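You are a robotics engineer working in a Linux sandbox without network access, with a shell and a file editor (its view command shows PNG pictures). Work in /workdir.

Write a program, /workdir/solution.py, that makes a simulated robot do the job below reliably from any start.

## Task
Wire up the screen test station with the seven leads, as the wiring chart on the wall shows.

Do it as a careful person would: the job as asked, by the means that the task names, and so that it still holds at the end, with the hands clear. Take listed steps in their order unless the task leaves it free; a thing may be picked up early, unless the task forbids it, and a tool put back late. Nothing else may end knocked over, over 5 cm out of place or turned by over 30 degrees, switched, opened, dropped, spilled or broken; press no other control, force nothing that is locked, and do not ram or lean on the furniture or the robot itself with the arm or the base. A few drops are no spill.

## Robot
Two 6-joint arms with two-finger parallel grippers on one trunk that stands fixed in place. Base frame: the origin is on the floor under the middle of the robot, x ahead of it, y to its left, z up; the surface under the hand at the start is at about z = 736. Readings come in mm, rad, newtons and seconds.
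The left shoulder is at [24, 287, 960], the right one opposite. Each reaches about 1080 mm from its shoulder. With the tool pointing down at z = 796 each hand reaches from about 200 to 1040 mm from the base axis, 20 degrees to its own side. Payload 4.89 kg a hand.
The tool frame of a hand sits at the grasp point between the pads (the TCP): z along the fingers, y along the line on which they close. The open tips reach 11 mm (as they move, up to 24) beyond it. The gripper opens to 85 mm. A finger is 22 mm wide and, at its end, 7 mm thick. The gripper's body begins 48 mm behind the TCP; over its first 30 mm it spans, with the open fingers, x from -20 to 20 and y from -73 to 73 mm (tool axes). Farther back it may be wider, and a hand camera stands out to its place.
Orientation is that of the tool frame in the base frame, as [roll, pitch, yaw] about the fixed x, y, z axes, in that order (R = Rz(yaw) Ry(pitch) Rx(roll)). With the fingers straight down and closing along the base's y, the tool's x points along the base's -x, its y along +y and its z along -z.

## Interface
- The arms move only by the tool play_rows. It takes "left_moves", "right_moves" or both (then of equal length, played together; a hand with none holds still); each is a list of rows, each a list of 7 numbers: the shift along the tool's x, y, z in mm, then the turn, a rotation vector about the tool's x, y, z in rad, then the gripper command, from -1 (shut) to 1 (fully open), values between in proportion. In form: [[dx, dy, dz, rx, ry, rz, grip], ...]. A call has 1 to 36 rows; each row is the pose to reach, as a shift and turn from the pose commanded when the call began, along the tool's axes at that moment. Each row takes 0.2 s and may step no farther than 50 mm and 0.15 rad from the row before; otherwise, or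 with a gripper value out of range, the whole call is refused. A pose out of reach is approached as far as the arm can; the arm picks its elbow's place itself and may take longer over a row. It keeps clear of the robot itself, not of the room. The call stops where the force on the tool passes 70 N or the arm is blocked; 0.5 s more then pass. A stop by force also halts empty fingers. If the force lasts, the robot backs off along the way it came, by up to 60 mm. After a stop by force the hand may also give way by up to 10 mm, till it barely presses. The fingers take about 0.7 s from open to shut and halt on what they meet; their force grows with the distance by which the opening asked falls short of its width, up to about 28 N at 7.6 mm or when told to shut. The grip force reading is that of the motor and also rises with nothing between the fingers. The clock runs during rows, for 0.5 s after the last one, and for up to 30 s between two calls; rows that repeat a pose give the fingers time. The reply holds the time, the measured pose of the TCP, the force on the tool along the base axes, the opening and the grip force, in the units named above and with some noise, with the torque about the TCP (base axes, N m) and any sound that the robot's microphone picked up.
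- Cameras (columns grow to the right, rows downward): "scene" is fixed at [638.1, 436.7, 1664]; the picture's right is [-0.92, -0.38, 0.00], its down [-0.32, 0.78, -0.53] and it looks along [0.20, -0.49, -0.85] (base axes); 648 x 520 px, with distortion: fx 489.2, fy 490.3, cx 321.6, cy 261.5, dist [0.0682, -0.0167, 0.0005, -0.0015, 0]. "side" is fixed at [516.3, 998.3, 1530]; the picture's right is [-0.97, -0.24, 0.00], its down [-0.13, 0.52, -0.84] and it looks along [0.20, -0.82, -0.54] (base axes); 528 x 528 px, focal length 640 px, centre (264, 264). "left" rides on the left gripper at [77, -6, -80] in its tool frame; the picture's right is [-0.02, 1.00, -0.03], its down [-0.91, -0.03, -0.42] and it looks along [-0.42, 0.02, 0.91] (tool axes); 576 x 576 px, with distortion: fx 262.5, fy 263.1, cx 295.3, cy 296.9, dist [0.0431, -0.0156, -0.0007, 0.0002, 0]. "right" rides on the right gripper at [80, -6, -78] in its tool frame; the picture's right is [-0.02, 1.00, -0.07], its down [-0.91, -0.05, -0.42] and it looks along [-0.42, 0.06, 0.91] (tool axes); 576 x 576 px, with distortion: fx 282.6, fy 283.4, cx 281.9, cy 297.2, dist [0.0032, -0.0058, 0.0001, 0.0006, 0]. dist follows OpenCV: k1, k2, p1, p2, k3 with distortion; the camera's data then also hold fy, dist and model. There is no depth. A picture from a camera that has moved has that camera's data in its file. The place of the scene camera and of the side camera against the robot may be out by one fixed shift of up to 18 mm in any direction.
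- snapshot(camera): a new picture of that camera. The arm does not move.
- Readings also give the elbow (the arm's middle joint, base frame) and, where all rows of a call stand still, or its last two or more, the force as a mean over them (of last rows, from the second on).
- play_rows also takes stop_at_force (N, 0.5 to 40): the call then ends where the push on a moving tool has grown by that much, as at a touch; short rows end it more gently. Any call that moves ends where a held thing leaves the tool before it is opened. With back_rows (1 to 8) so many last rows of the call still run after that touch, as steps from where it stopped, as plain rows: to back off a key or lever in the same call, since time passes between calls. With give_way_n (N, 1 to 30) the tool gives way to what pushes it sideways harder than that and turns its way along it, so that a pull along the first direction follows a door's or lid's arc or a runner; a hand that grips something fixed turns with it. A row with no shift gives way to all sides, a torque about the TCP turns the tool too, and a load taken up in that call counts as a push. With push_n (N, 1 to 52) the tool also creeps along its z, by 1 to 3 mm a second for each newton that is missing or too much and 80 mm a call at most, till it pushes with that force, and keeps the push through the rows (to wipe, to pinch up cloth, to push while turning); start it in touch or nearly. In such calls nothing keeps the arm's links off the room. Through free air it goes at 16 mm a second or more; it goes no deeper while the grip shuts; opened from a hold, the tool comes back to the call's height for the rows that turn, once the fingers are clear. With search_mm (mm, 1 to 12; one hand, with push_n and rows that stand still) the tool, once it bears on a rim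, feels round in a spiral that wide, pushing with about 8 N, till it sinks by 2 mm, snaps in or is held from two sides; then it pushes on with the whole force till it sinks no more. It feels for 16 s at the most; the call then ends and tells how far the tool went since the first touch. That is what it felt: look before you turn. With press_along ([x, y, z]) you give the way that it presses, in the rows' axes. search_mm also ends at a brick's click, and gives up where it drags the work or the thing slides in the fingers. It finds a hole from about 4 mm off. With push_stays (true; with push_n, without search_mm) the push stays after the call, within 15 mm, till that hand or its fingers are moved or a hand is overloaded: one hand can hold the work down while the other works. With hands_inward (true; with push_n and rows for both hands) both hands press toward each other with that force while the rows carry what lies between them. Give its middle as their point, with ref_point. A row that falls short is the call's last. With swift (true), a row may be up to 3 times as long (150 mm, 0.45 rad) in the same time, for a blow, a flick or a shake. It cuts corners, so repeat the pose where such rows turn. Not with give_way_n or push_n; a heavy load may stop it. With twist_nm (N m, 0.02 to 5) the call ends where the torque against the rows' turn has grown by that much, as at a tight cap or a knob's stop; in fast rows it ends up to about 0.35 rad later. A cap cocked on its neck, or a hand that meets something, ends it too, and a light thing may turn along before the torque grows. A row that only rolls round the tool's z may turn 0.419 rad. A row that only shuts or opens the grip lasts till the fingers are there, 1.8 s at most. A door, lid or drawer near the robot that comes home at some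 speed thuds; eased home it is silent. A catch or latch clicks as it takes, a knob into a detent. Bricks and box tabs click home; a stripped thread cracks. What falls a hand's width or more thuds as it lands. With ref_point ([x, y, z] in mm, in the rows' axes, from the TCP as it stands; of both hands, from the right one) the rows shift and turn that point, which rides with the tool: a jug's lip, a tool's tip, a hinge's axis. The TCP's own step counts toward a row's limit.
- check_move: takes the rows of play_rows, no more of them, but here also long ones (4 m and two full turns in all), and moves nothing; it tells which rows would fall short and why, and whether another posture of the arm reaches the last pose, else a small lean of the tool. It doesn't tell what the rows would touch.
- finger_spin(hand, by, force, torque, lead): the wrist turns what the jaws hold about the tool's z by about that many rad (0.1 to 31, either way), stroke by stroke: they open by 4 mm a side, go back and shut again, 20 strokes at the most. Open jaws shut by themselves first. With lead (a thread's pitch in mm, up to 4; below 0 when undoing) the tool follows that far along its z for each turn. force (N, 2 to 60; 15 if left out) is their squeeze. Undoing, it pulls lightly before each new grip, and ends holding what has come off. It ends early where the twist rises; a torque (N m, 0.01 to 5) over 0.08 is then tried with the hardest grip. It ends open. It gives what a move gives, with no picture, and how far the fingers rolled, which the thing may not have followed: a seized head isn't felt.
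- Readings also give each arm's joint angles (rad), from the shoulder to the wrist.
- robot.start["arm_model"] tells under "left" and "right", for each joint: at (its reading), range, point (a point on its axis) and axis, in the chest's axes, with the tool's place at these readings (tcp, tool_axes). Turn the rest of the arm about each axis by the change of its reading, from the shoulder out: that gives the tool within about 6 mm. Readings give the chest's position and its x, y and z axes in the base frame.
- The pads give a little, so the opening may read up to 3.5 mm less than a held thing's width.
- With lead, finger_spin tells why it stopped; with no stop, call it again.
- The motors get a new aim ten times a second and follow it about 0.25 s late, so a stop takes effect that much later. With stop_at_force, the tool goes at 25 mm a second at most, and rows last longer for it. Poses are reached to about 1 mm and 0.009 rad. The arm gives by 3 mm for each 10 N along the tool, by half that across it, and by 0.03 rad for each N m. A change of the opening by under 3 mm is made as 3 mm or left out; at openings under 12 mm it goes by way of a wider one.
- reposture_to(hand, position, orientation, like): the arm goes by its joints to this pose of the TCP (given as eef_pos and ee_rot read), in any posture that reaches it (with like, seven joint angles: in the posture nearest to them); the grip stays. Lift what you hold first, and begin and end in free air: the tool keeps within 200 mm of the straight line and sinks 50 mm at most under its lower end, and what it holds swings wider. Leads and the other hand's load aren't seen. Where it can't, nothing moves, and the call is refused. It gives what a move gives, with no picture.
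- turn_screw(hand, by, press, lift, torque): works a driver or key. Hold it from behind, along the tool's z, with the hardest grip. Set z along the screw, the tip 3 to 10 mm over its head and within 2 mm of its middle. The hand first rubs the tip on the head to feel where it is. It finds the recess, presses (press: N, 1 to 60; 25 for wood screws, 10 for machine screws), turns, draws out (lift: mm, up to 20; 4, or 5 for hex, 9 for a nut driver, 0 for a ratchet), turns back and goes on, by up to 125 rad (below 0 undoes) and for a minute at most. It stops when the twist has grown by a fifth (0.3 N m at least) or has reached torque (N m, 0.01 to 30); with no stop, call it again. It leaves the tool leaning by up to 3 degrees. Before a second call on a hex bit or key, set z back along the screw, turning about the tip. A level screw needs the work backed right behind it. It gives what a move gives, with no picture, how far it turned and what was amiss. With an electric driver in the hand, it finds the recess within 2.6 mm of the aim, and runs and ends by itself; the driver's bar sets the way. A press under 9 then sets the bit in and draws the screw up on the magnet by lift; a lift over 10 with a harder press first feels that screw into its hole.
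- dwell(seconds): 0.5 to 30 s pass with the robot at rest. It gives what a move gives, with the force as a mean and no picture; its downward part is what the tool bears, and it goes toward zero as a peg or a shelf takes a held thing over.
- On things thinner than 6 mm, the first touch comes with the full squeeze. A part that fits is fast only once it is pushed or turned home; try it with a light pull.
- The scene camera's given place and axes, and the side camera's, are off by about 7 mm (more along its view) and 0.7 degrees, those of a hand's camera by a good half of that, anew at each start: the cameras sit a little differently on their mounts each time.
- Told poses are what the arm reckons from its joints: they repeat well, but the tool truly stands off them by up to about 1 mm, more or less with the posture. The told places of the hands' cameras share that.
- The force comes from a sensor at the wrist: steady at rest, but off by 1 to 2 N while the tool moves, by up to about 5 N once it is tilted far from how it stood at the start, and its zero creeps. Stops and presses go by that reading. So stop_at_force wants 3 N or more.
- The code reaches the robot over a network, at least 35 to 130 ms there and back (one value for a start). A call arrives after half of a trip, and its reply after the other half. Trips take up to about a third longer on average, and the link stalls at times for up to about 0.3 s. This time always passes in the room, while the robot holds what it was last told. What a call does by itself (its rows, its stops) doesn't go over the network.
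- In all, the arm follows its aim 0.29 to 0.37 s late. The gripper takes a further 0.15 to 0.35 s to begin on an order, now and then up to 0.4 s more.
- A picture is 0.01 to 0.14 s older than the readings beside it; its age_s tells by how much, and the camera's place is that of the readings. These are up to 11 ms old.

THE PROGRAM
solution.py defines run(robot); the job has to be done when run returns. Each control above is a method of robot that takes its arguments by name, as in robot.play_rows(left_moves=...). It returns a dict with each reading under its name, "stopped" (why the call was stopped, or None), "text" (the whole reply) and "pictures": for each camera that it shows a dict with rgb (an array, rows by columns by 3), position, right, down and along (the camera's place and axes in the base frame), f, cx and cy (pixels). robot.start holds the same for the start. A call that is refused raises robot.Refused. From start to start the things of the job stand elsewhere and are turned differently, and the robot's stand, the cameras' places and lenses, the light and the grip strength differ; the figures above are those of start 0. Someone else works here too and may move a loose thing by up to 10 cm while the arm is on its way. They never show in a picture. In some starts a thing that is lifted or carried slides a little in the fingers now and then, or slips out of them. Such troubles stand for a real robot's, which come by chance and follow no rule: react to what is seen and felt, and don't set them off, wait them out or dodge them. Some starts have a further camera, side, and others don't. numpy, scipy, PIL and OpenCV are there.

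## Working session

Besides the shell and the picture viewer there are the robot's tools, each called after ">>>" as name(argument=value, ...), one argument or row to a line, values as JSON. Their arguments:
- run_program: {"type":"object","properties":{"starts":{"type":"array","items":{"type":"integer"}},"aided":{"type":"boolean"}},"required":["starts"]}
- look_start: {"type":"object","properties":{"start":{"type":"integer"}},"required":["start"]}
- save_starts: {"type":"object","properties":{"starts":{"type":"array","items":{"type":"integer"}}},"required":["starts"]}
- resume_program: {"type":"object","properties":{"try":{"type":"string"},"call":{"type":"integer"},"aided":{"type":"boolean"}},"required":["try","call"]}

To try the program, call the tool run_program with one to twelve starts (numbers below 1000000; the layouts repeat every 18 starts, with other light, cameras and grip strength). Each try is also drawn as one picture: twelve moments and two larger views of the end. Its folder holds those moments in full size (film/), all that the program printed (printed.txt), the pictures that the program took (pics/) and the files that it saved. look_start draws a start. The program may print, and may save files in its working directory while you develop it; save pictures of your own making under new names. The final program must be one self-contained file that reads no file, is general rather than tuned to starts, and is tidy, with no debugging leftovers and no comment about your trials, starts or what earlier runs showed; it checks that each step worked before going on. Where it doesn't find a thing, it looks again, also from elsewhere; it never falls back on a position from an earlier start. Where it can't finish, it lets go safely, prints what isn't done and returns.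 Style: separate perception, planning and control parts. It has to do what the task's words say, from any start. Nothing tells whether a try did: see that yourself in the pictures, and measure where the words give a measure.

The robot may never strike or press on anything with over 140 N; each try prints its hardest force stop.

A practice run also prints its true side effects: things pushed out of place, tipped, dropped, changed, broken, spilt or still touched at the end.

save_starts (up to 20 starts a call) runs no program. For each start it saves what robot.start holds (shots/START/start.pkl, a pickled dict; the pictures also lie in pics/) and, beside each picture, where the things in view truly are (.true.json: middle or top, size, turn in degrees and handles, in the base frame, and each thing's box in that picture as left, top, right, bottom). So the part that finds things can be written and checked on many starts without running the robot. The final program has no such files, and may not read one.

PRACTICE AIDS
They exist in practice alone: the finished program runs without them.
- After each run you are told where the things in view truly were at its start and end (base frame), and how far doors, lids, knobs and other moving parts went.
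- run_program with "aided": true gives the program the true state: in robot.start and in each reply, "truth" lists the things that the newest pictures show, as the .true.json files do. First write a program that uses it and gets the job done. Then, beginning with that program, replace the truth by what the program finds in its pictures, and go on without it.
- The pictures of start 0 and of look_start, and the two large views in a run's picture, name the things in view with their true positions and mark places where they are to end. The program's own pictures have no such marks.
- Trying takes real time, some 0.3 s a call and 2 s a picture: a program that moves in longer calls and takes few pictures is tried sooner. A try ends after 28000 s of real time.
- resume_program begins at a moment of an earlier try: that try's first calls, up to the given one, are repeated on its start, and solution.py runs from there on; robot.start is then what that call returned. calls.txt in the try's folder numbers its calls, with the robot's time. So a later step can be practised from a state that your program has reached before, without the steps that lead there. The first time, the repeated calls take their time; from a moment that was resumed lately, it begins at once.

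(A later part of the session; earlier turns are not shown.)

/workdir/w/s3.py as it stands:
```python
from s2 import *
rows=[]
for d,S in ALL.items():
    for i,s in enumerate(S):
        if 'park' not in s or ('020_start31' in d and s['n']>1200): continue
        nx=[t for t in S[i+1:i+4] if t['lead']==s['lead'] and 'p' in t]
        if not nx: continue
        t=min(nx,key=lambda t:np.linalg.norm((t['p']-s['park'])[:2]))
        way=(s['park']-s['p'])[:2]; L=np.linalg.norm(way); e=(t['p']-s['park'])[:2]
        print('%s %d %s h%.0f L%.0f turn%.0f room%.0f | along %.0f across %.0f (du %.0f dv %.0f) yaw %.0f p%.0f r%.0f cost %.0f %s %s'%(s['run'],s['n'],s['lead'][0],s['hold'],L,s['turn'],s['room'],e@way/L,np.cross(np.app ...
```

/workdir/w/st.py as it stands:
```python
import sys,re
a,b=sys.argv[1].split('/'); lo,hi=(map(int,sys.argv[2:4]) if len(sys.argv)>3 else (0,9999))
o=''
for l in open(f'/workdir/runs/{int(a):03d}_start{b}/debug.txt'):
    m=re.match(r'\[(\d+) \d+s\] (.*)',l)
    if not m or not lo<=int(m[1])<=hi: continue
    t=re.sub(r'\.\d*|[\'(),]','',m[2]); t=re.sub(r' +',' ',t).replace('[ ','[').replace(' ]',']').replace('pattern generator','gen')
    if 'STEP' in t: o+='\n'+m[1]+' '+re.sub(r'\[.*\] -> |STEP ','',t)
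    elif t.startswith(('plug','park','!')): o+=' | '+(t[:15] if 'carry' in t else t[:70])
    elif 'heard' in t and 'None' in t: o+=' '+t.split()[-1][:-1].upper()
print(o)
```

View /workdir/w/o.png

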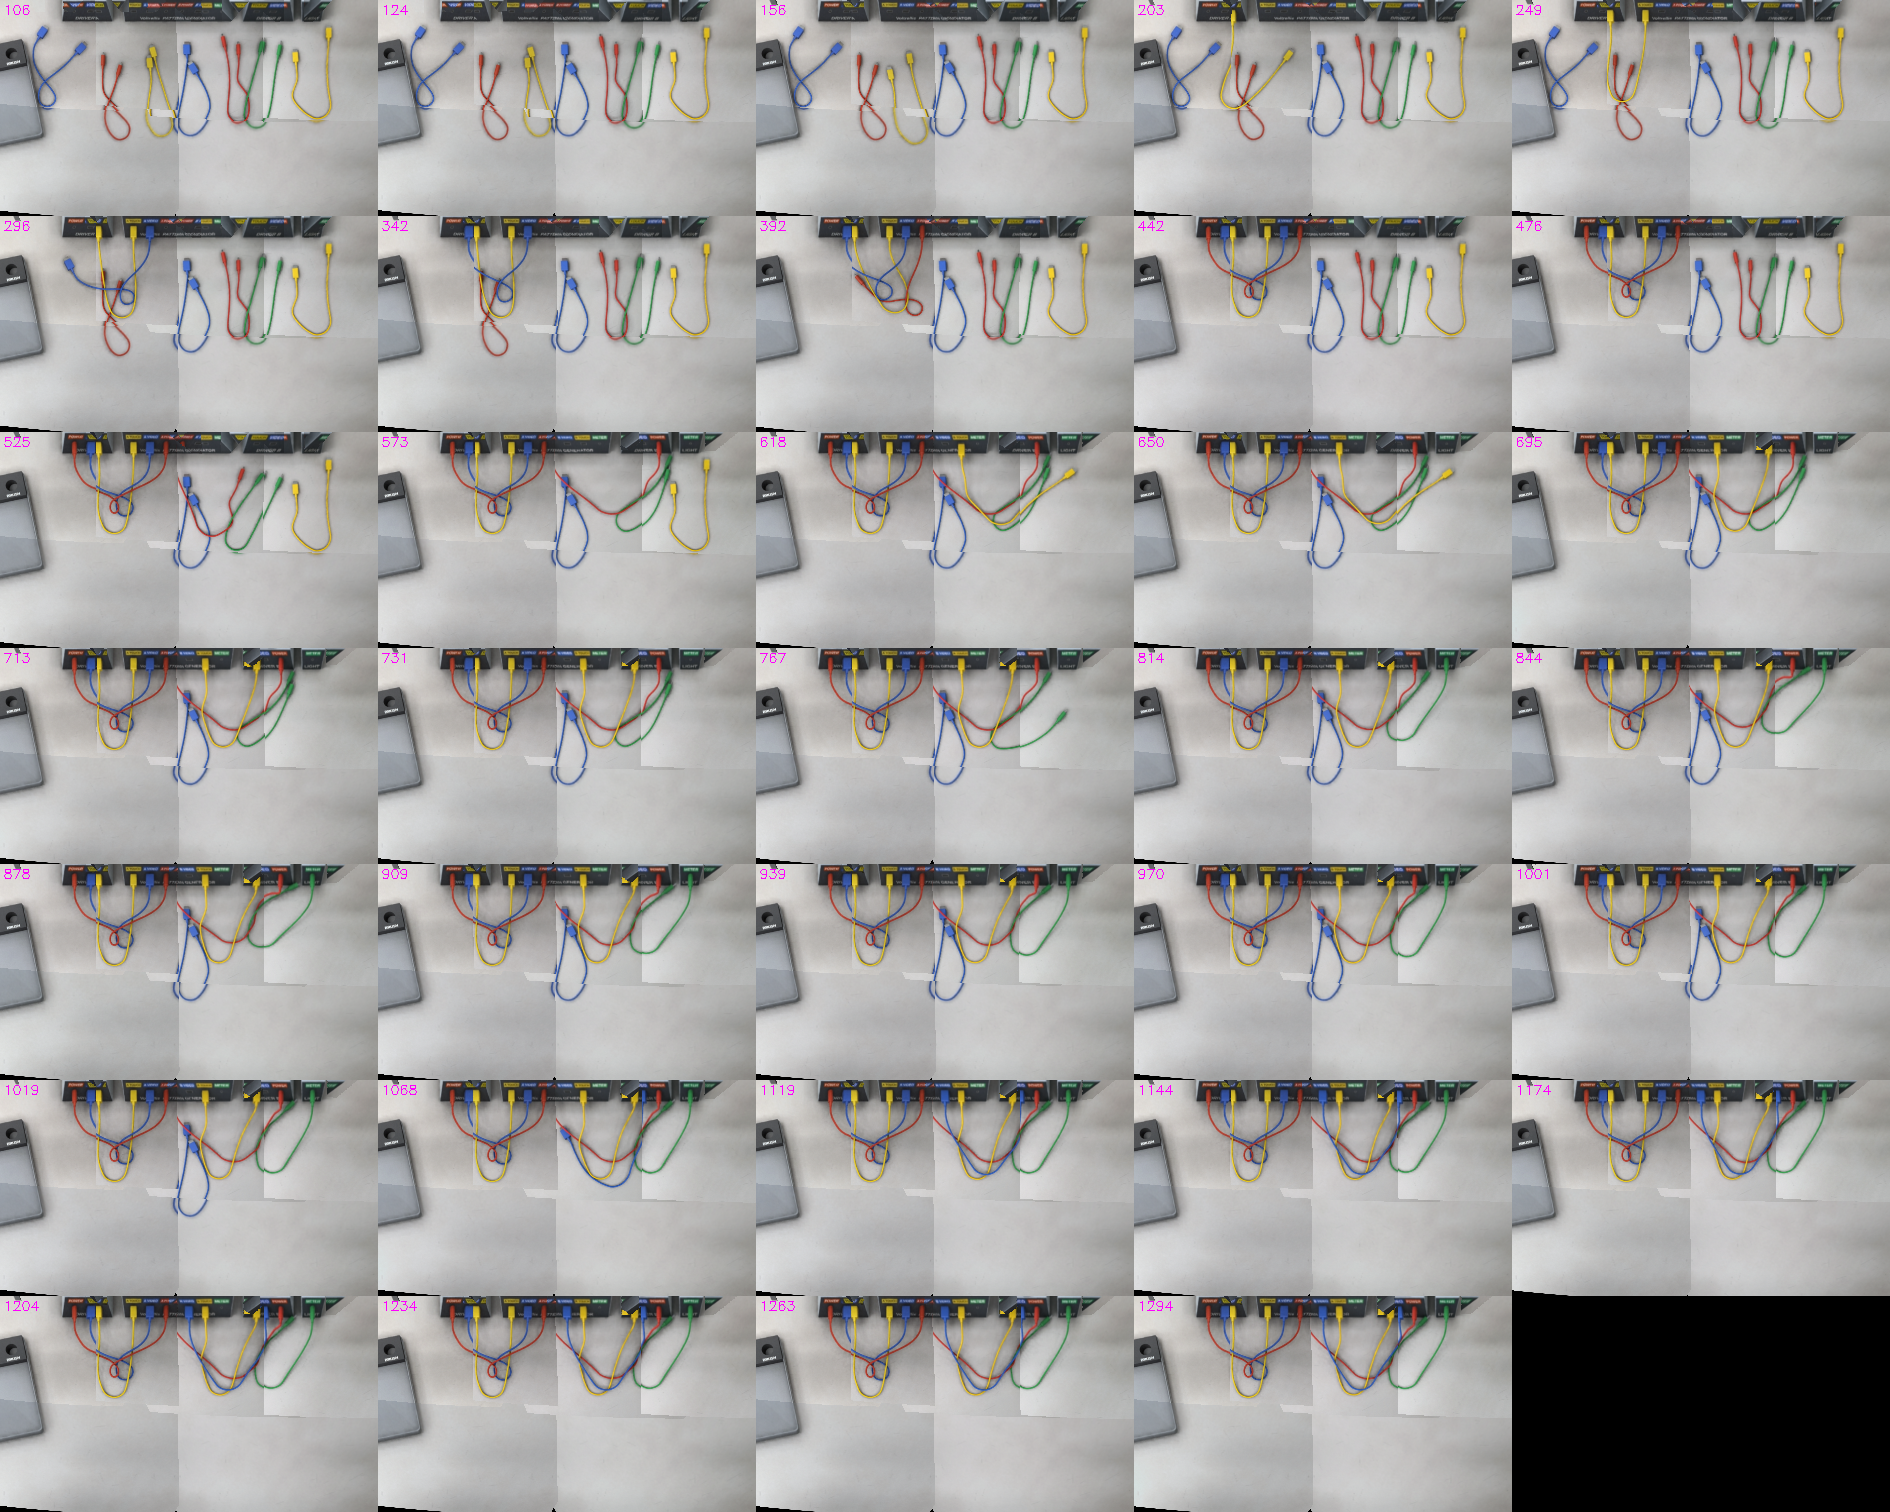

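```bash
cd /workdir && cat src/30_leads.py; sed -n 1,153p src/10_geometry.py
```

```text
# --------------------------------------------------------------------------------------
# Perception: plugs and cords
# --------------------------------------------------------------------------------------

BODY_LENGTH = 27.0
RELIEF_LENGTH = 10.0
# Width and height of each plug's body, and the length of its metal tip.
PLUG_SIZES = {"red": (11.6, 11.6, 9.0), "yellow": (15.6, 9.6, 8.5),
              "green": (11.6, 11.6, 13.0), "blue": (19.3, 10.6, 8.5)}


@dataclass(eq=False)
class Plug:
    """A plug's pose: the middle of its body, and axes whose x points to its tip."""
    colour: str
    centre: np.ndarray
    axes: np.ndarray
    scale: float = 1.0
    quality: float = 0.0

    @property
    def size(self):
        return self.scale * np.array(PLUG_SIZES[self.colour])

    @property
    def is_round(self):
        return self.size[0] == self.size[1]

    @property
    def angles(self):
        """Yaw, pitch and roll, as frame() takes them; a plug is the same either way up."""
        yaw, dip, roll = Rotation.from_matrix(self.axes).as_euler("ZYX", degrees=True)
        return np.array([yaw, -dip, 0.0 if self.is_round else wrap(2 * roll) / 2])

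    @property
    def is_rolled(self):
        return bool(abs(self.angles[2]) > 20)

    def along(self, distance):
        return self.centre + self.scale * distance * self.axes[:, 0]

    @property
    def tip(self):
        return self.along(BODY_LENGTH / 2 + PLUG_SIZES[self.colour][2])

    @property
    def tail(self):
        return self.along(-BODY_LENGTH / 2 - RELIEF_LENGTH)

    def gap_to(self, seat):
        """How far the body's front stands back from that of a seated plug."""
        return (seat.along(BODY_LENGTH / 2) - self.along(BODY_LENGTH / 2)) @ seat.axes[:, 0]

    def solids(self):
        """The corner points of the body and of the strain relief, both convex."""
        turns = np.radians(np.arange(11.25, 360, 22.5))
        circle = np.column_stack([np.zeros_like(turns), np.cos(turns), np.sin(turns)])
        width, height, _ = PLUG_SIZES[self.colour]
        radius, end = (width / 2 if self.is_round else 1.5), BODY_LENGTH / 2
        flats = np.sign(circle) * [0, width / 2 - radius, height / 2 - radius]
        bevel = 0.4 if self.is_round else 0.9
        body = [flats + circle * (radius - inset) + [side * (end - bevel + inset), 0, 0]
                for side in (-1, 1) for inset in (0, bevel)]
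        relief = [circle * 3.8 - [end - 1, 0, 0], circle * 2.5 - [end + RELIEF_LENGTH, 0, 0]]
        return [self.centre + self.scale * np.vstack(rings) @ self.axes.T for rings in (body, relief)]

    def marks(self):
        """Points spread through the body and along the strain relief."""
        width, height, _ = PLUG_SIZES[self.colour]
        points = [*itertools.product(span(12, 4), width * span(0.44, 0.22), (-0.35 * height, 0.35 * height)),
                  *itertools.product(np.arange(-28, -15, 3), span(1.7, 1.7), [0])]
        return self.centre + self.scale * np.array(points) @ self.axes.T

    def outline_distance(self, view, pixels):
        return np.minimum(*(hull_distance(view.project(solid), pixels) for solid in self.solids()))

    def carried(self, origin, axes):
        """This plug, given in the frame (origin, axes), as seen from outside that frame."""
        return replace(self, centre=origin + axes @ self.centre, axes=axes @ self.axes)

    def seen_from(self, origin, axes):
        """This plug in the frame (origin, axes)."""
        return self.carried(-axes.T @ origin, axes.T)


def fit_plug(guess, views, slack, blurs=(4.0, 2.0, 0.0)):
    """Match a plug's outline to its colour in the views.

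    slack tells how far the guess may be out: along and about its own axes, and in scale.
    """
    slack = np.array(slack, float)

    def moved(change):
        change = change * slack
        turn = Rotation.from_rotvec(change[3:6] * [not guess.is_round, 1, 1], degrees=True).as_matrix()
        return replace(guess, centre=guess.centre + guess.axes @ change[:3], axes=guess.axes @ turn,
                       scale=guess.scale + change[6])

    def rim_pixels(plug, view, blur):
        corners = view.project(np.vstack(plug.solids()))
        low = np.clip(corners.min(axis=0) - 12, 0, view.value.shape[::-1]).astype(int)
        high = np.clip(corners.max(axis=0) + 12, 0, view.value.shape[::-1]).astype(int)
        pixels = np.mgrid[low[0]:high[0], low[1]:high[1]].reshape(2, -1).T
        pixels = pixels[np.abs(plug.outline_distance(view, pixels)) < 2.5 + 2 * blur][::1 + int(blur)]
        at = pixels[:, 1], pixels[:, 0]
        own = view.masks[plug.colour]
        hidden = cv2.dilate(view.coloured - own, np.ones((3, 3)))[at]
        seen = cv2.GaussianBlur(own, (0, 0), blur / 2) if blur else own
        return view, pixels, seen[at], ramp(hidden, 0.6, 0.2) * ramp(view.value[at], 0.03, 0.15) * view.clear[at]

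    def mismatch(plug, rims, blur):
        return np.concatenate([
            weight * (ramp(plug.outline_distance(view, pixels), 1.1 + blur, -1.1 - blur) - seen)
            for view, pixels, seen, weight in rims])

    change = np.zeros(7)
    for blur in blurs:
        rims = [rim_pixels(moved(change), view, blur) for view in views]
        change = optimize.least_squares(lambda trial: np.append(mismatch(moved(trial), rims, blur), trial),
                                        change, method="lm", ftol=1e-4, x_scale=1.0, max_nfev=120).x
    plug = moved(change)
    rims = [rim_pixels(plug, view, 0.0) for view in views]
    wrong = np.sum(np.abs(mismatch(plug, rims, 0.0)) > 0.5)
    return replace(plug, quality=1.0 - 2.0 * (wrong + 1) / (sum(rim[3].sum() for rim in rims) + 2))


def coverage(plug, views):
    """The share of a plug's body that shows its colour; what hides it counts in part."""
    points = plug.centre + 0.75 * (plug.solids()[0][None] - plug.centre)
    own, coloured, clear = np.hstack([[view.sample(image, points)[0] for image in
                                       (view.masks[plug.colour], view.coloured, view.clear)] for view in views])
    return np.mean(np.maximum((own + coloured) / 2, 0.75 * (1 - clear)))


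@functools.cache
def plug_templates(colour, yaw):
    """Where, seen from above, a plug's colour must be and where it must not be; 1 mm cells."""
    cells = lattice(np.zeros(3), [1, 0, 0], span(32), [0, 1, 0], span(32)) @ frame(yaw)
    along, across, half, end = cells[..., 0], np.abs(cells[..., 1]), PLUG_SIZES[colour][0] / 2, BODY_LENGTH / 2
    regions = ((np.abs(along) < end - 0.5) & (across < half - 0.3),
               (np.abs(along + end + 8) < 7) & (across < 2.2),
               (np.abs(along - end - 6) < 3.5) & (across < half),
               (np.abs(along + end + 7) < 4) & (across > 4.8) & (across < max(half, 7.5)),
               (np.abs(along) < end) & (np.abs(across - half - 3) < 1.5))
    body, tail, front, shoulders, sides = (region / np.float32(region.sum()) for region in regions)
    return 0.8 * body + 0.2 * tail, 0.5 * front + 0.2 * shoulders + 0.3 * sides


def spot_plugs(view, points, colours, seated):
    """Loose plugs that a view shows on a level plane of points, 1 mm apart along base x and y."""
    free = np.ones_like(view.value)
    for solid in (solid for plug in seated for solid in replace(plug, scale=1.15).solids()):
        view.blank(free, solid)
    coloured, *layers = cv2.split(view.sample(
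        np.dstack([view.coloured] + [view.masks[colour] * free for colour in colours]), points))
    yaws, found = np.arange(-180, 180, 7.5), []
    for colour, own in zip(colours, layers):
        thick = cv2.distanceTransform((own > 0.5).astype(np.uint8), cv2.DIST_L2, 5) > 3.7
        patches, _ = ndimage.label(cv2.dilate(thick.astype(np.uint8), np.ones((15, 15))))
        maybe, own = np.pad(0.4 * own + 0.6 * coloured, 32), np.pad(own, 32)
        for rows, columns in ndimage.find_objects(patches):
            window = np.s_[rows.start:rows.stop + 64, columns.start:columns.stop + 64]
            scores = []
            for inside, outside in (plug_templates(colour, yaw) for yaw in yaws):
                covered, shown, spilt = (cv2.matchTemplate(image[window], template, cv2.TM_CCORR)
                                         for image, template in ((maybe, inside), (own, inside), (own, outside)))
                scores.append(np.minimum(covered, 1.6 * shown) - spilt)
            best, turn = np.max(scores, axis=0), np.argmax(scores, axis=0)
            for at in map(tuple, np.argwhere((best > 0.5) & (best == ndimage.maximum_filter(best, 9)))):
                found.append(Plug(colour, points[rows, columns][at].copy(), frame(yaws[turn[at]]),
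                                  quality=float(best[at])))
    return found


def distinct(plugs):
    """The plugs, best first, without those that repeat a better one."""
    kept = []
    for plug in sorted(plugs, key=lambda plug: -plug.quality):
        if not any(other.colour == plug.colour
                   and np.all(np.abs((plug.centre - other.centre) @ other.axes) < [22, 0.75 * other.size[0], 9])
                   for other in kept):
            kept.append(plug)
    return kept


def find_drift(marks, heading, lengthwise, colour, view):
    """How a thing with these points on it has been pushed over the table: across its heading, and
    by at most lengthwise along it. Returns (origin, axes): its point p now lies at origin + axes @ p."""
    evidence, middle = view.clear * (view.masks[colour] + view.coloured - 1), marks.mean(axis=0)
    along, across, _ = frame(heading).T
    shifts, turns = lattice(np.zeros(3), along, span(lengthwise), across, span(24)).reshape(-1, 3), span(30, 5)
    scores = [view.sample(evidence, middle + (marks - middle) @ frame(turn).T + shifts[:, None]).mean(axis=1)
              - np.linalg.norm(shifts, axis=1) / 100 - abs(turn) / 300 for turn in turns]
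    turn, shift = np.unravel_index(np.argmax(scores), np.shape(scores))
    return middle + shifts[shift] - frame(turns[turn]) @ middle, frame(turns[turn])


def cord_courses(plug, shown, dips=(0.0,)):
    """Yields the likeliest courses of a plug's cord and their costs, 4 mm longer each time.

    shown(points) tells how much places look like the cord; dips are the bends up and down to try.
    """
    bends = np.array(list(itertools.product(np.arange(-24, 25, 8.0), dips)))
    courses, headings, costs = plug.tail[None, None], plug.angles[None, :2] * [1, -1] + [180, 0], np.zeros(1)
    while True:
        headings = headings[:, None] + bends
        yaws, pitches = np.moveaxis(np.radians(headings), -1, 0)
        ends = courses[:, -1:] + 4.0 * np.dstack([np.cos(yaws) * np.cos(pitches), np.sin(yaws) * np.cos(pitches),
                                                  np.sin(pitches)])
        costs = (costs[:, None] + np.sum((bends / 40) ** 2, axis=1) + 3 * (1 - shown(ends))).ravel()
        headings, ends, order = headings.reshape(-1, 2), ends.reshape(-1, 3), np.argsort(costs)
        states = np.rint(np.column_stack([ends / 2, headings / 16])) @ [1e12, 1e9, 1e6, 1e3, 1]
        keep = order[np.sort(np.unique(states[order], return_index=True)[1])[:250 * len(dips)]]
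        courses = np.concatenate([courses[keep // len(bends)], ends[keep, None]], axis=1)
        headings, costs = headings[keep], costs[keep]
        yield courses, costs


def cord_links(plug, plugs, views):
    """For each of the plugs, how badly a cord on the table leads to it from this one; 0 to 1."""
    images = [0.3 * view.masks[plug.colour] + 0.7 * view.coloured for view in views]
    tails, least = np.array([other.tail for other in plugs]), np.ones(len(plugs))

    def shown(points):
        return np.max([view.sample(image, points) for view, image in zip(views, images)], axis=0)

    for courses, costs in itertools.islice(cord_courses(plug, shown), 50, 130):
        misses = np.linalg.norm(courses[:, -1:] - tails, axis=-1)
        least = np.minimum(least, (costs[:, None] + 3 * misses).min(axis=0) / 150)
    return least


def trace_cord(plug, views, table, count):
    """So many points along a plug's cord in space, from close views, and how well each is seen."""
    disc = cv2.getStructuringElement(cv2.MORPH_ELLIPSE, (11, 11))
    thin = [cv2.morphologyEx(view.masks[plug.colour], cv2.MORPH_TOPHAT, disc) for view in views]
    images = [cv2.GaussianBlur(view.clear * (own + 1.5 * view.coloured - 1.5), (0, 0), 1.0)
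              for view, own in zip(views, thin)]

    def shown(points):
        return (np.mean([view.sample(image, points) for view, image in zip(views, images)], axis=0)
                - ramp(points[..., 2], table + 2, table - 2) - (points[..., 2] - table) / 500)

    courses, _ = next(itertools.islice(cord_courses(plug, shown, (-8.0, 0.0, 8.0)), count - 2, None))
    return courses[0], shown(courses[:1])[0]


# --------------------------------------------------------------------------------------
# Geometry
# --------------------------------------------------------------------------------------

WRIST_LENGTH = 242.0    # from the TCP back to the wrist


def frame(yaw=0.0, pitch=0.0, roll=0.0):
    """Axes whose x heads along yaw and rises by pitch, rolled about that x."""
    return Rotation.from_euler("ZYX", [yaw, -pitch, roll], degrees=True).as_matrix()


def tool_frame(yaw=0.0, pitch=0.0, roll=0.0):
    """Tool axes with the fingers down, leaning forward by pitch, and the camera behind."""
    return frame(yaw, pitch, roll) @ np.diag([-1.0, 1.0, -1.0])


def yaw_of(tool_axes):
    return np.degrees(np.arctan2(-tool_axes[0, 1], tool_axes[1, 1]))


def wrap(angle):
    return (angle + 180.0) % 360.0 - 180.0


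def ramp(value, low, high):
    return np.clip((value - low) / (high - low), 0.0, 1.0)


def beyond(value, margin):
    """The part of a value that lies outside plus or minus margin."""
    return value - np.clip(value, -margin, margin)


def lattice(origin, row_axis, rows, column_axis, columns):
    """A plane of points, rows by columns."""
    return (np.asarray(origin, float) + np.multiply.outer(rows, row_axis)[:, None]
            + np.multiply.outer(columns, column_axis)[None])


def span(half, cell=1.0):
    """Evenly spaced offsets from -half to half."""
    return np.arange(-round(half / cell), round(half / cell) + 1) * cell


def hull_distance(corners, points):
    """How far 2D points lie outside the convex hull of the corners; negative inside."""
    hull = corners[cv2.convexHull(corners.astype(np.float32), returnPoints=False).ravel()]
    edges = np.roll(hull, -1, axis=0) - hull
    normals = edges[:, ::-1] * [1, -1] / np.maximum(np.linalg.norm(edges, axis=1, keepdims=True), 1e-9)
    return (points @ normals.T - np.sum(normals * hull, axis=1)).max(axis=-1)


def fingertip_reach(opening):
    """How far the fingertips stand beyond the TCP."""
    return 24.3 - 13.3 * (opening / 85.0) ** 2.6


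def side_of(hand):
    return 1.0 if hand == "left" else -1.0


def from_shoulder(hand, position, axes):
    """Where the wrist stands from the arm's first axis, for a pose of the tool."""
    return position - WRIST_LENGTH * axes[:, 2] - [60.0, 420.0 * side_of(hand), 960.0]


def overreach(hand, position, axes):
    """How far poses of the tool lie beyond the arm's easy reach; negative within it."""
    x, y, z = np.moveaxis(from_shoulder(hand, position, axes), -1, 0)
    out = np.sqrt(np.maximum(x * x + y * y - 134.0 ** 2, 0.0))
    return np.hypot(out + 100.0 * axes[2, 2], z - 100.0 * axes[0, 2]) - 790.0


def gripper_parts(position, axes, opening):
    """Corner points of convex shapes that cover the pads, the fingers' links and the body."""
    end, gap = fingertip_reach(opening), opening / 2
    pad = [(11.3, gap, end), (11.3, gap + 8, end), (11.3, gap, end - 38), (14, gap + 22, end - 38)]
    links = [(14, gap + 3, end - 34), (16, gap + 45, end - 34), (20, gap + 1, end - 45),
             (20, 5, -75), (20, 80, -75), (20, 80, -45)]
    body = [(20, -1, -52), (20, 40, -52), (38, -1, -100), (38, 40, -100)]
    return [position + np.array([(edge * x, side * y, z) for x, y, z in part for edge in (-1, 1)]) @ axes.T
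            for part in (pad, links, body) for side in (-1, 1)]


class View:
    """A hand camera's picture, balanced to a white table, with its lens and pose.

    mount is the camera's correction (shift, then rotation vector, in its own axes). All
    views of one camera share that array, so calibrating it corrects them all. gripper lists
    the corner points of the convex parts that hide some of the picture.
    """

    def __init__(self, picture, mount, gripper=()):
        self.mount = mount
        self.told_position = np.array(picture["position"], float)
        self.told_axes = np.column_stack([picture[key] for key in ("right", "down", "along")])
        self.focal = np.array([picture["f"], picture.get("fy", picture["f"])], float)
        self.centre = np.array([picture["cx"], picture["cy"]], float) - 0.5
        self.distortion = np.array(picture.get("dist", np.zeros(5)), float)
        rgb = np.asarray(picture["rgb"], np.float32)
        some = rgb[::4, ::4].reshape(-1, 3)
        high, low = some.max(axis=1), some.min(axis=1)
        grey = (high >= np.percentile(high, 55)) & (high - low < 0.3 * high)
        self.rgb = rgb / np.maximum(np.median(some[grey] if grey.any() else some, axis=0), 1.0)
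        self.hue, saturation, self.value = cv2.split(cv2.cvtColor(self.rgb, cv2.COLOR_RGB2HSV))
        self.chroma = saturation * self.value
        purity = self.chroma / (self.value + 0.02)
        self.masks = {colour: self.has_hue(colour) * ramp(purity / pure, 0.25, 0.8)
                      for colour, pure in LEAD_SATURATION.items()}
        self.coloured = np.minimum(sum(self.masks.values()), 1.0)
        self.clear = np.ones_like(self.value)
        for corners in gripper:
            self.blank(self.clear, corners)
        self.busy = np.maximum(self.coloured, ramp(self.value, 0.55, 0.4))

    @property
    def position(self):
        return self.told_position + self.told_axes @ self.mount[:3]

    @property
    def axes(self):
        return self.told_axes @ cv2.Rodrigues(np.radians(self.mount[3:]))[0]

    def has_hue(self, colour):
        low, high = COLOURS[colour]
        return ramp(np.abs(wrap(self.hue - (low + high) / 2)) - (high - low) / 2, 4, -4)

    def label_mask(self, colour):
        return self.has_hue(colour) * ramp(self.chroma / LABEL_CHROMA[colour], 0.4, 1.0)

    def project(self, points):
        """Pixels (column, row) of points; far outside the picture for those not in front."""
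        local = (np.asarray(points, float) - self.position) @ self.axes
        depth = np.maximum(local[..., 2], 1e-3)
        x, y = np.clip(local[..., 0] / depth, -3, 3), np.clip(local[..., 1] / depth, -3, 3)
        k1, k2, p1, p2, k3 = self.distortion
        r = np.minimum(x * x + y * y, 2.6)
        scale = 1 + r * (k1 + r * (k2 + r * k3))
        bent = np.stack([x * scale + 2 * p1 * x * y + p2 * (r + 2 * x * x),
                         y * scale + 2 * p2 * x * y + p1 * (r + 2 * y * y)], axis=-1)
        return bent * self.focal + self.centre

    def blank(self, image, corners):
        """Zero the image where the convex solid with these corners appears."""
        cv2.fillConvexPoly(image, cv2.convexHull(np.rint(self.project(corners)).astype(np.int32)), 0.0)

    def sample(self, image, points):
        """The image's values at a plane of points; zero outside the picture."""
        pixels = self.project(points).astype(np.float32)
        return cv2.remap(np.asarray(image, np.float32), pixels, None, cv2.INTER_LINEAR)
```

```bash
cd /workdir/w && grep -n ">>" ../runs/029_start40/debug.txt | grep -v -i "snap\|has grown\|grew" | cut -c1-220 | head -20; grep ">>" ../runs/029_start40/debug.txt | sed 's/.*>> //' | cut -c1-60 | sed 's/[0-9.]\+/N/g' | sort | uniq -c; python3 s3.py | tail -50
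```

```text
340:[872 1320s]    >> stopped in row 5 (left hand): it sank and bears again, or is held from two sides; the commanded pose is now the measured one [-1.7 -1.8  0.3] None
555:[1322 2092s]    >> stopped in row 6 (right hand): the force on the tool changed by as much as was asked; the commanded pose now lies on the row's line, as far along as the tool got [ 0.8  1.9 -0.6] None
558:[1325 2097s]    >> stopped in row 8 (right hand): the force on the tool changed by as much as was asked; the commanded pose now lies on the row's line, as far along as the tool got [2.1 3.2 0.9] None
579:[1374 2170s]    >> stopped in row 4 (right hand): the force on the tool changed by as much as was asked; the commanded pose now lies on the row's line, as far along as the tool got [3.2 2.2 1.1] None
581:[1376 2174s]    >> stopped in row 5 (right hand): the force on the tool changed by as much as was asked; the commanded pose now lies on the row's line, as far along as the tool got [ 2.4  2.1 -0.2] None
584:[1378 2177s]    >> stopped in row 2 (right hand): the force on the tool changed by as much as was asked; the commanded pose now lies on the row's line, as far along as the tool got [0.1 0.7 0.5] None
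586:[1381 2183s]    >> stopped in row 3 (right hand): the force on the tool changed by as much as was asked; the commanded pose now lies on the row's line, as far along as the tool got [4.2 2.4 0.5] None
600:[1416 2249s]    >> stopped in row 10 (right hand): the force on the tool changed by as much as was asked; the commanded pose now lies on the row's line, as far along as the tool got [ 1.7 -3.8 -0.5] None
603:[1419 2253s]    >> stopped in row 2 (right hand): the force on the tool changed by as much as was asked; the commanded pose now lies on the row's line, as far along as the tool got [ 2.5 -4.5  0. ] None
605:[1421 2257s]    >> stopped in row 12 (right hand): the force on the tool changed by as much as was asked; the commanded pose now lies on the row's line, as far along as the tool got [ 1.1 -2.   1.3] None
700:[1596 2520s]    >> stopped in row 5 (right hand): it sank and bears again, or is held from two sides; the commanded pose is now the measured one [-1.1  0.   1.9] None
766:[1716 2696s]    >> stopped in row 2 (right hand): the force on the tool changed by as much as was asked; the commanded pose now lies on the row's line, as far along as the tool got [ 5.6  2.  -0.2] None
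768:[1720 2705s]    >> stopped in row 6 (right hand): the force on the tool changed by as much as was asked; the commanded pose now lies on the row's line, as far along as the tool got [ 4.1 -0.1  0.8] None
900:[1991 3084s]    >> stopped in row 7 (right hand): the force on the tool changed by as much as was asked; the commanded pose now lies on the row's line, as far along as the tool got [ 4.4 -0.7  1.7] None
913:[2022 3138s]    >> stopped in row 2 (right hand): the force on the tool changed by as much as was asked; the commanded pose now lies on the row's line, as far along as the tool got [ 3.6 -1.1  0.4] None
915:[2024 3143s]    >> stopped in row 12 (right hand): the force on the tool changed by as much as was asked; the commanded pose now lies on the row's line, as far along as the tool got [ 1.1 -0.2  1.8] None
916:[2026 3147s]    >> stopped in row 4 (right hand): the force on the tool changed by as much as was asked; the commanded pose now lies on the row's line, as far along as the tool got [ 3.4 -1.5  0.5] None
932:[2064 3200s]    >> stopped in row 4 (right hand): the force on the tool changed by as much as was asked; the commanded pose now lies on the row's line, as far along as the tool got [4.1 0.5 1.2] None
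934:[2066 3204s]    >> stopped in row 6 (right hand): the force on the tool changed by as much as was asked; the commanded pose now lies on the row's line, as far along as the tool got [4.6 0.8 0.2] None
937:[2068 3206s]    >> stopped in row 2 (right hand): the force on the tool changed by as much as was asked; the commanded pose now lies on the row's line, as far along as the tool got [ 2.8 -2.2  0.8] None
      1 None [-N   -N  -N] snap
      1 None [-N   N  N] snap
      1 None [-N  -N    N] snap
      1 None [-N  -N   -N] snap
      1 None [-N  -N   N ] snap
      5 None [-N  -N   N] snap
      3 None [-N  -N  -N] snap
      2 None [-N -N  N] snap
      1 None [N N N] pop
      1 None [N N N] thud
      1 stopped in row N (left hand): it sank and bears again, or is
      5 stopped in row N (left hand): the force on the tool changed
     12 stopped in row N (left hand): the force on the tool changed 
      2 stopped in row N (right hand): it sank and bears again, or i
      5 stopped in row N (right hand): the force on the tool change
     39 stopped in row N (right hand): the force on the tool changed
      2 stopped in row N (right hand): the force on the tool passed 
029/41 412 b h-44 L70 turn2 room29 | along 98 across -10 (du -98 dv -12) yaw 10 p-0 r-42 cost 6 later caught
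029/41 448 b h-116 L214 turn0 room24 | along 26 across 19 (du -16 dv -28) yaw 10 p-0 r-42 cost 6  
029/41 480 b h-3 L49 turn0 room33 | along -2 across -7 (du 6 dv 5) yaw 48 p-25 r-1 cost 0  
029/41 750 g h-84 L50 turn4 room24 | along -7 across 5 (du -3 dv -8) yaw -30 p0 r0 cost 0  
029/41 949 b h-36 L50 turn22 room38 | along -2 across 2 (du 2 dv -1) yaw -32 p1 r-3 cost 0  
029/41 1176 r h-68 L63 turn11 room33 | along -24 across 15 (du -11 dv -26) yaw -70 p1 r0 cost 1  
029/42 437 g h-36 L48 turn0 room24 | along -2 across -1 (du 2 dv -1) yaw -8 p-0 r0 cost 1 later 
029/42 825 y h-100 L54 turn26 room26 | along 20 across -4 (du 4 dv 20) yaw -42 p-1 r-2 cost 10 later 
029/42 875 y h-116 L114 turn17 room24 | along -49 across 22 (du -38 dv -38) yaw -42 p-1 r-2 cost 10  
029/42 925 y h13 L107 turn17 room22 | along -5 across -4 (du 4 dv -5) yaw 1 p-2 r-0 cost 0  
029/42 1035 y h5 L38 turn34 room23 | along -51 across 19 (du -41 dv -36) yaw -70 p0 r-86 cost 7  rough
029/42 1064 y h-3 L73 turn46 room30 | along -8 across 9 (du -0 dv -12) yaw -45 p1 r-2 cost 0  twist
029/43 604 r h-44 L106 turn-4 room35 | along 8 across 8 (du -11 dv 1) yaw 65 p-17 r0 cost 0  
029/43 731 b h-36 L80 turn0 room38 | along -5 across 3 (du 6 dv -0) yaw -15 p-23 r-1 cost 1  
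029/45 602 g h-44 L70 turn24 room24 | along -64 across -23 (du 63 dv 25) yaw -21 p-7 r0 cost 0  
029/46 124 y h-28 L52 turn0 room37 | along -1 across -3 (du 3 dv 1) yaw 15 p1 r3 cost 0  
029/46 731 g h-68 L90 turn0 room39 | along 22 across 12 (du -19 dv -18) yaw -36 p1 r0 cost 0  
029/46 878 g h-116 L95 turn33 room38 | along -86 across -4 (du 77 dv -38) yaw -43 p0 r0 cost 19 later rough carry carry
029/46 909 g h-52 L192 turn23 room31 | along -190 across 0 (du 77 dv -174) yaw -43 p0 r0 cost 19 later rough carry carry
029/46 939 g h-60 L136 turn21 room37 | along -136 across -1 (du 127 dv -48) yaw -43 p0 r0 cost 19  rough carry carry
029/46 1144 g h-92 L86 turn21 room24 | along -85 across -3 (du 79 dv -32) yaw -42 p-1 r0 cost 40 later rough carry carry
029/46 1174 g h-92 L188 turn15 room32 | along -186 across -0 (du 76 dv -170) yaw -43 p-1 r0 cost 33 later rough carry carry
029/46 1204 g h-92 L136 turn17 room36 | along -135 across -1 (du 128 dv -43) yaw -41 p-0 r0 cost 27 later rough carry carry
029/46 1234 g h-92 L77 turn17 room24 | along -76 across -1 (du 76 dv 4) yaw -40 p-2 r0 cost 26 later rough carry carry
029/46 1263 g h-84 L85 turn18 room24 | along -84 across 1 (du 80 dv -28) yaw -40 p-2 r0 cost 26 later rough carry carry
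029/46 1294 g h-76 L187 turn16 room32 | along -188 across 1 (du 76 dv -172) yaw -40 p-2 r0 cost 26  rough carry carry
029/46 1324 g h-84 L134 turn16 room37 | along -135 across 1 (du 128 dv -43) yaw -40 p-1 r0 cost 29  rough carry carry
029/46 1354 g h-84 L76 turn15 room24 | along -74 across -1 (du 74 dv 4) yaw -37 p0 r0 cost 27 later rough carry carry
029/46 1409 g h-76 L84 turn13 room24 | along -80 across -2 (du 75 dv -28) yaw -38 p-1 r0 cost 23 later rough carry carry
029/46 1439 g h-76 L188 turn12 room32 | along -185 across 0 (du 73 dv -170) yaw -38 p-1 r0 cost 23  rough carry carry
029/46 1469 g h-76 L130 turn13 room37 | along -131 across 3 (du 123 dv -44) yaw -39 p-2 r0 cost 22 later rough carry carry doubts
029/46 1561 g h-76 L73 turn14 room23 | along -74 across 1 (du 74 dv 2) yaw -34 p-1 r0 cost 21  rough carry carry
029/46 1592 g h-76 L81 turn9 room24 | along -81 across -0 (du 76 dv -28) yaw -34 p-1 r0 cost 21  rough carry carry
029/46 1623 g h-76 L189 turn10 room32 | along -189 across -1 (du 75 dv -173) yaw -35 p-2 r0 cost 21  rough carry carry
029/46 1774 g h-76 L132 turn10 room35 | along -127 across 7 (du 119 dv -46) yaw -38 p-3 r0 cost 20 later rough carry carry
029/46 1804 g h-76 L129 turn12 room38 | along -121 across 4 (du 90 dv 82) yaw -34 p-2 r0 cost 18  rough carry carry
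029/46 1835 g h-52 L71 turn10 room34 | along -68 across -4 (du 67 dv -8) yaw -40 p-4 r0 cost 21 later rough carry carry
029/46 1868 g h-52 L191 turn14 room32 | along -188 across 0 (du 67 dv -176) yaw -40 p-4 r0 cost 21 later rough carry carry
029/46 1902 g h-52 L114 turn17 room37 | along -112 across -2 (du 103 dv -42) yaw -40 p-4 r0 cost 21  rough carry carry
029/46 1932 g h-76 L121 turn16 room37 | along -111 across -3 (du 78 dv 80) yaw -45 p-0 r0 cost 18 later rough carry carry doubts
029/46 2033 g h-44 L59 turn20 room32 | along -34 across 35 (du 26 dv -42) yaw -70 p-4 r0 cost 2 later rough doubts
029/47 181 y h-6 L65 turn0 room38 | along -86 across 4 (du -9 dv -86) yaw -18 p1 r-4 cost 1  carry carry carry
029/47 320 b h-3 L256 turn0 room24 | along -24 across -10 (du -7 dv 25) yaw -44 p2 r66 cost 11 later cord
029/47 403 b h-68 L49 turn19 room29 | along 59 across -18 (du -59 dv 20) yaw 41 p-1 r42 cost 2 later 
029/47 432 b h-3 L42 turn23 room17 | along -8 across 2 (du 8 dv -1) yaw -15 p-34 r-31 cost 10  twist
029/47 463 b h-10 L86 turn0 room39 | along -1 across -14 (du -9 dv 12) yaw 41 p-1 r42 cost 2  twist
029/48 704 y h-140 L76 turn0 room25 | along -20 across 24 (du 6 dv -31) yaw -35 p-9 r-1 cost 7  rough
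029/62 241 b h-28 L83 turn-16 room22 | along -2 across 6 (du 5 dv -3) yaw 12 p-1 r2 cost 0  
029/62 624 r h-44 L86 turn0 room38 | along -3 across -3 (du -2 dv 3) yaw -12 p-7 r0 cost 0  
029/67 945 y h-28 L102 turn49 room18 | along 2 across -1 (du 2 dv 1) yaw -22 p-3 r-3 cost 0  
```

```bash
cd /workdir/w && grep -n "force on the tool passed" ../runs/029_start40/debug.txt | cut -c1-330; cat pd.py; python3 pd.py 29/40 2478 2490
```

```text
1156:[2481 3932s]    >> stopped in row 4 (right hand): the force on the tool passed its limit at 86 N (the readings are from after the stop); the commanded pose is now the measured one [ 9.3 18.1 -8.4] None
1157:[2483 3934s]    >> stopped in row 3 (right hand): the force on the tool passed its limit at 100 N (the readings are from after the stop); the commanded pose is now the measured one [0.  1.6 1.1] pop, pop
from r import *
R=Run(sys.argv[1]); a,b=map(int,sys.argv[2:4]); st=R.st
T={n:t for n,t in R.lines if 'push' in t or 'rest' in t}
for i in range(a,b+1):
    n,kw,r=R.L[i]
    if n!='play_rows': continue
    h='left' if 'left_moves' in kw else 'right'
    A=Rotation.from_euler('xyz',r[h+'_ee_rot']).as_matrix()@np.diag([-1,1,-1])
    e=Rotation.from_matrix(st.axes.T@A).as_euler('ZYX',degrees=True)
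    print(i,st.local(np.array(r[h+'_eef_pos'])),e,'F',st.axes.T@r[h+'_contact_force'],'T',(1000*st.axes.T@r[h+'_wrist_torque']).astype(int),r[h+'_grip_width'],r[h+'_gripper_force'],T.get(i,'')[7:26], r['stopped'] and 'STOP' or '', 'heard' in r['text'] and r['text'].split('heard')[1][:12] or '')
2478 [-137.    25.1   89.3] [-12.7  -6.3   0.5] F [1.7 1.1 0.2] T [ 18 -21 -40] 26.5 0.1   
2479 [-136.3   25.4   88.8] [-12.8  -6.4   0.8] F [4.  4.5 1.7] T [ 26 -61 -60] 61.3 0.1   
2480 [-136.8   25.9   96.6] [-12.8  -6.4   0.8] F [ 4.3  4.9 -0.6] T [-24 -78 -40] 60.8 0.1  STOP 
2481 [-118.3    0.4  125.8] [-8.9 -7.2  3. ] F [10.3 17.6 -8.4] T [ 126 -257 -190] 58.9 0.0  STOP 
2483 [-113.7  -27.5  129.9] [-7.9 -7.1  3.7] F [0.1 1.6 1.1] T [-248   33  -30] 61.3 0.2  STOP : pop, pop
s
2485 [-395.2 -266.3  302. ] [ 0.2 -5.2  0.4] F [0.2 0.7 1.6] T [-116   76  -10] 59.9 0.0   
2487 [-111.9  113.6  219. ] [-0.1 -4.8 -0.1] F [-1.2 -0.7 -1.6] T [ 108 -216  -10] 59.9 0.0   
2489 [-113.   334.7  220.6] [ 0.3 -4.9 -0. ] F [ 0.2 -0.7 -0.8] T [118 -26 -10] 59.9 0.1   
```

```bash
cd /workdir/w && python3 pd.py 29/40 2468 2478; python3 r.py i 29/40 2470 2482 2484; grep -c "caught" ../runs/029*/debug.txt ../runs/020*/debug.txt ../runs/017*/debug.txt | grep -v ":0"
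```

```text
2469 [-75.3 -37.4  83.6] [-56.4  -4.1  -0.1] F [0.  0.3 2.2] T [-38  32   0] 14.9 0.1   
2471 [-73.8 -41.1  27.5] [-56.4  -4.1  -0.1] F [0.  0.4 2.1] T [-58  23  10] 14.9 0.0   
2472 [-73.8 -41.1  27.5] [-56.4  -3.7   0.2] F [-0.1  0.3  2.4] T [-19  11  10] 2.4 29.5   
2473 [-73.9  -6.7  74.1] [-56.4  -3.7   0.1] F [ 0.1 -0.5  1.1] T [ 2 39  0] 2.4 28.6   
2474 [-134.    27.4   75. ] [-12.6  -6.4   0.4] F [ 2.8 -3.8  0.3] T [-134  -72   10] 2.4 28.9  STOP 
2475 [-131.    23.4   74.8] [-12.7  -6.3   0.5] F [1.3 0.5 0.7] T [-181  -20  -40] 2.4 29.0   
2476 [-130.5   23.5   30.4] [-12.7  -6.2   0.5] F [ 0.9 -0.7  3. ] T [-47  42   0] 2.4 28.3  STOP 
2477 [-130.4   23.7   30.8] [-12.7  -6.3   0.5] F [1.1 0.9 2.3] T [-37  52 -20] 26.5 0.0   
2478 [-137.    25.1   89.3] [-12.7  -6.3   0.5] F [1.7 1.1 0.2] T [ 18 -21 -40] 26.5 0.1   
../runs/029_start34/debug.txt:2
../runs/029_start40/debug.txt:5
../runs/029_start41/debug.txt:1
../runs/020_start20/debug.txt:1
../runs/020_start31/debug.txt:35
../runs/020_start33/debug.txt:1
../runs/017_start22/debug.txt:2
../runs/017_start23/debug.txt:2
../runs/017_start24/debug.txt:2
../runs/017_start26/debug.txt:6
../runs/017_start30/debug.txt:2
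```

View /workdir/w/o.png

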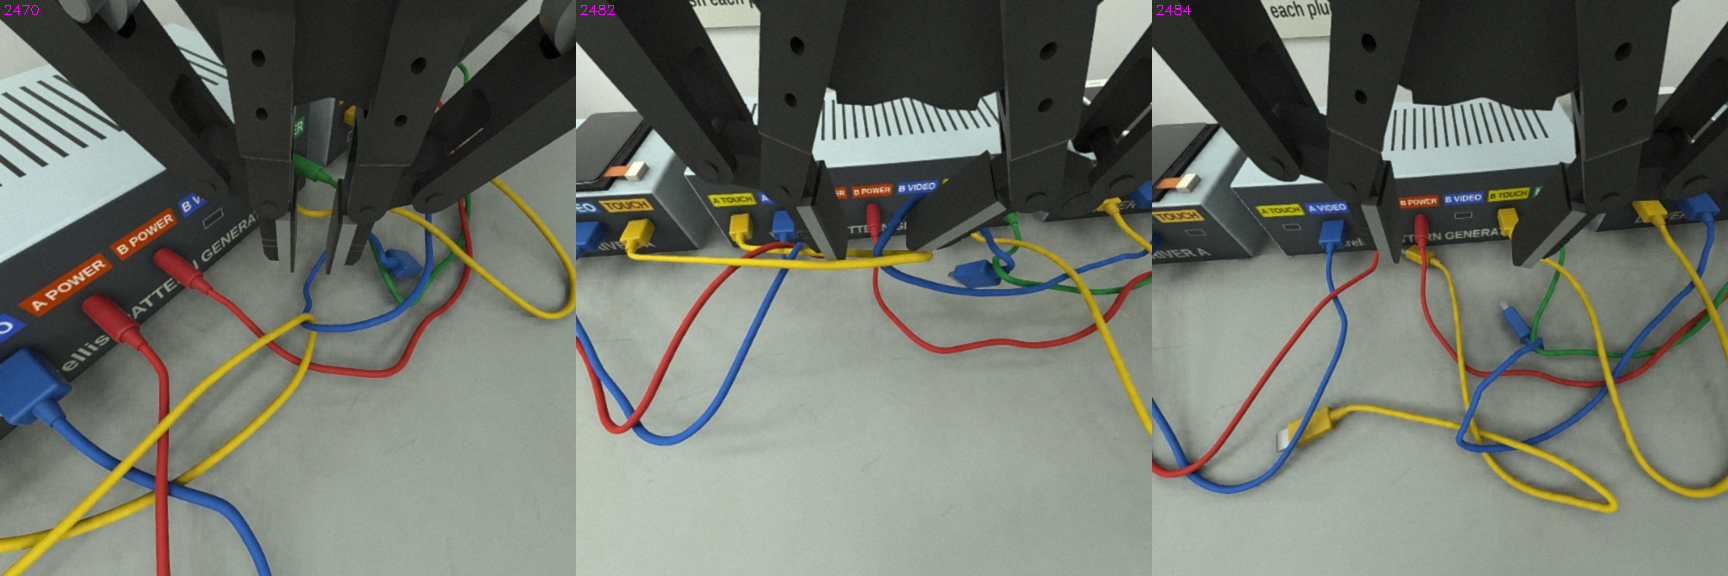

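```bash
cd /workdir/w && for d in ../runs/017_* ../runs/020_* ../runs/029_*; do b=$(basename $d); r=$((10#${b:0:3}))/${b#*start}; n=$(grep -c "STEP (" $d/debug.txt); echo "== $r L$((${b#*start}%18)) steps $n: $(python3 st.py $r | grep 'carry stopped' | awk '{h=""; for(i=1;i<=NF;i++) if($i=="hold") h=$(i+1) substr($(i+2),1,1); printf "%s:%s%s(%s) ", $1,substr($2,1,1),substr($3,1,1),h}' | cut -c1-170)"; done
```

```text
== 17/16 L16 steps 20: 186:gm(-3T) 
== 17/17 L17 steps 23: 
== 17/21 L3 steps 0: 
== 17/22 L4 steps 26: 621:yA(-27F) 1167:bB(-10T) 1208:bB(-3T) 
== 17/23 L5 steps 25: 460:bA(-35F) 
== 17/24 L6 steps 20: 
== 17/25 L7 steps 17: 
== 17/26 L8 steps 28: 1169:bA(-139F) 
== 17/27 L9 steps 15: 
== 17/28 L10 steps 23: 1027:gm(-3T) 
== 17/29 L11 steps 14: 
== 17/30 L12 steps 24: 815:yB(-27F) 879:yB(-3T) 
== 20/18 L0 steps 18: 
== 20/19 L1 steps 21: 
== 20/20 L2 steps 26: 743:gm(-3T) 
== 20/31 L13 steps 79: 869:yB(-10T) 1090:yB(-3T) 1833:yB(-3F) 1881:yB(-3F) 2297:yB(-131F) 2616:yB(-3F) 2661:yB(-6T) 
== 20/32 L14 steps 18: 
== 20/33 L15 steps 25: 941:yB(13F) 
== 20/36 L0 steps 17: 
== 20/37 L1 steps 18: 
== 20/38 L2 steps 18: 
== 20/39 L3 steps 26: 1036:rB(-35F) 1088:rB(-43F) 
== 20/44 L8 steps 20: 
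== 20/49 L13 steps 21: 
== 29/34 L16 steps 26: 220:gm(-3T) 290:bB(5F) 
== 29/35 L17 steps 26: 
== 29/40 L4 steps 69: 1309:rB(-3T) 1359:rB(-3T) 1400:rB(-3T) 1701:bB(5F) 1976:bB(5F) 2010:bB(13F) 2045:bB(-3T) 2091:bB(13F) 2127:bB(13F) 2158:bB(-123F) 2192:bB(-123F) 2226:bB(-99F) 2373:bB(-91
== 29/41 L5 steps 28: 
== 29/42 L6 steps 27: 
== 29/43 L7 steps 18: 
== 29/45 L9 steps 15: 
== 29/46 L10 steps 56: 878:gm(-115F) 909:gm(-51F) 939:gm(-59F) 970:gm(-83F) 1144:gm(-91F) 1174:gm(-91F) 1204:gm(-91F) 1234:gm(-91F) 1263:gm(-83F) 1294:gm(-75F) 1324:gm(-83F) 1354:gm(-83F) 1409:
== 29/47 L11 steps 19: 181:yA(-6T) 
== 29/48 L12 steps 19: 
== 29/62 L8 steps 21: 
== 29/67 L13 steps 19: 
```

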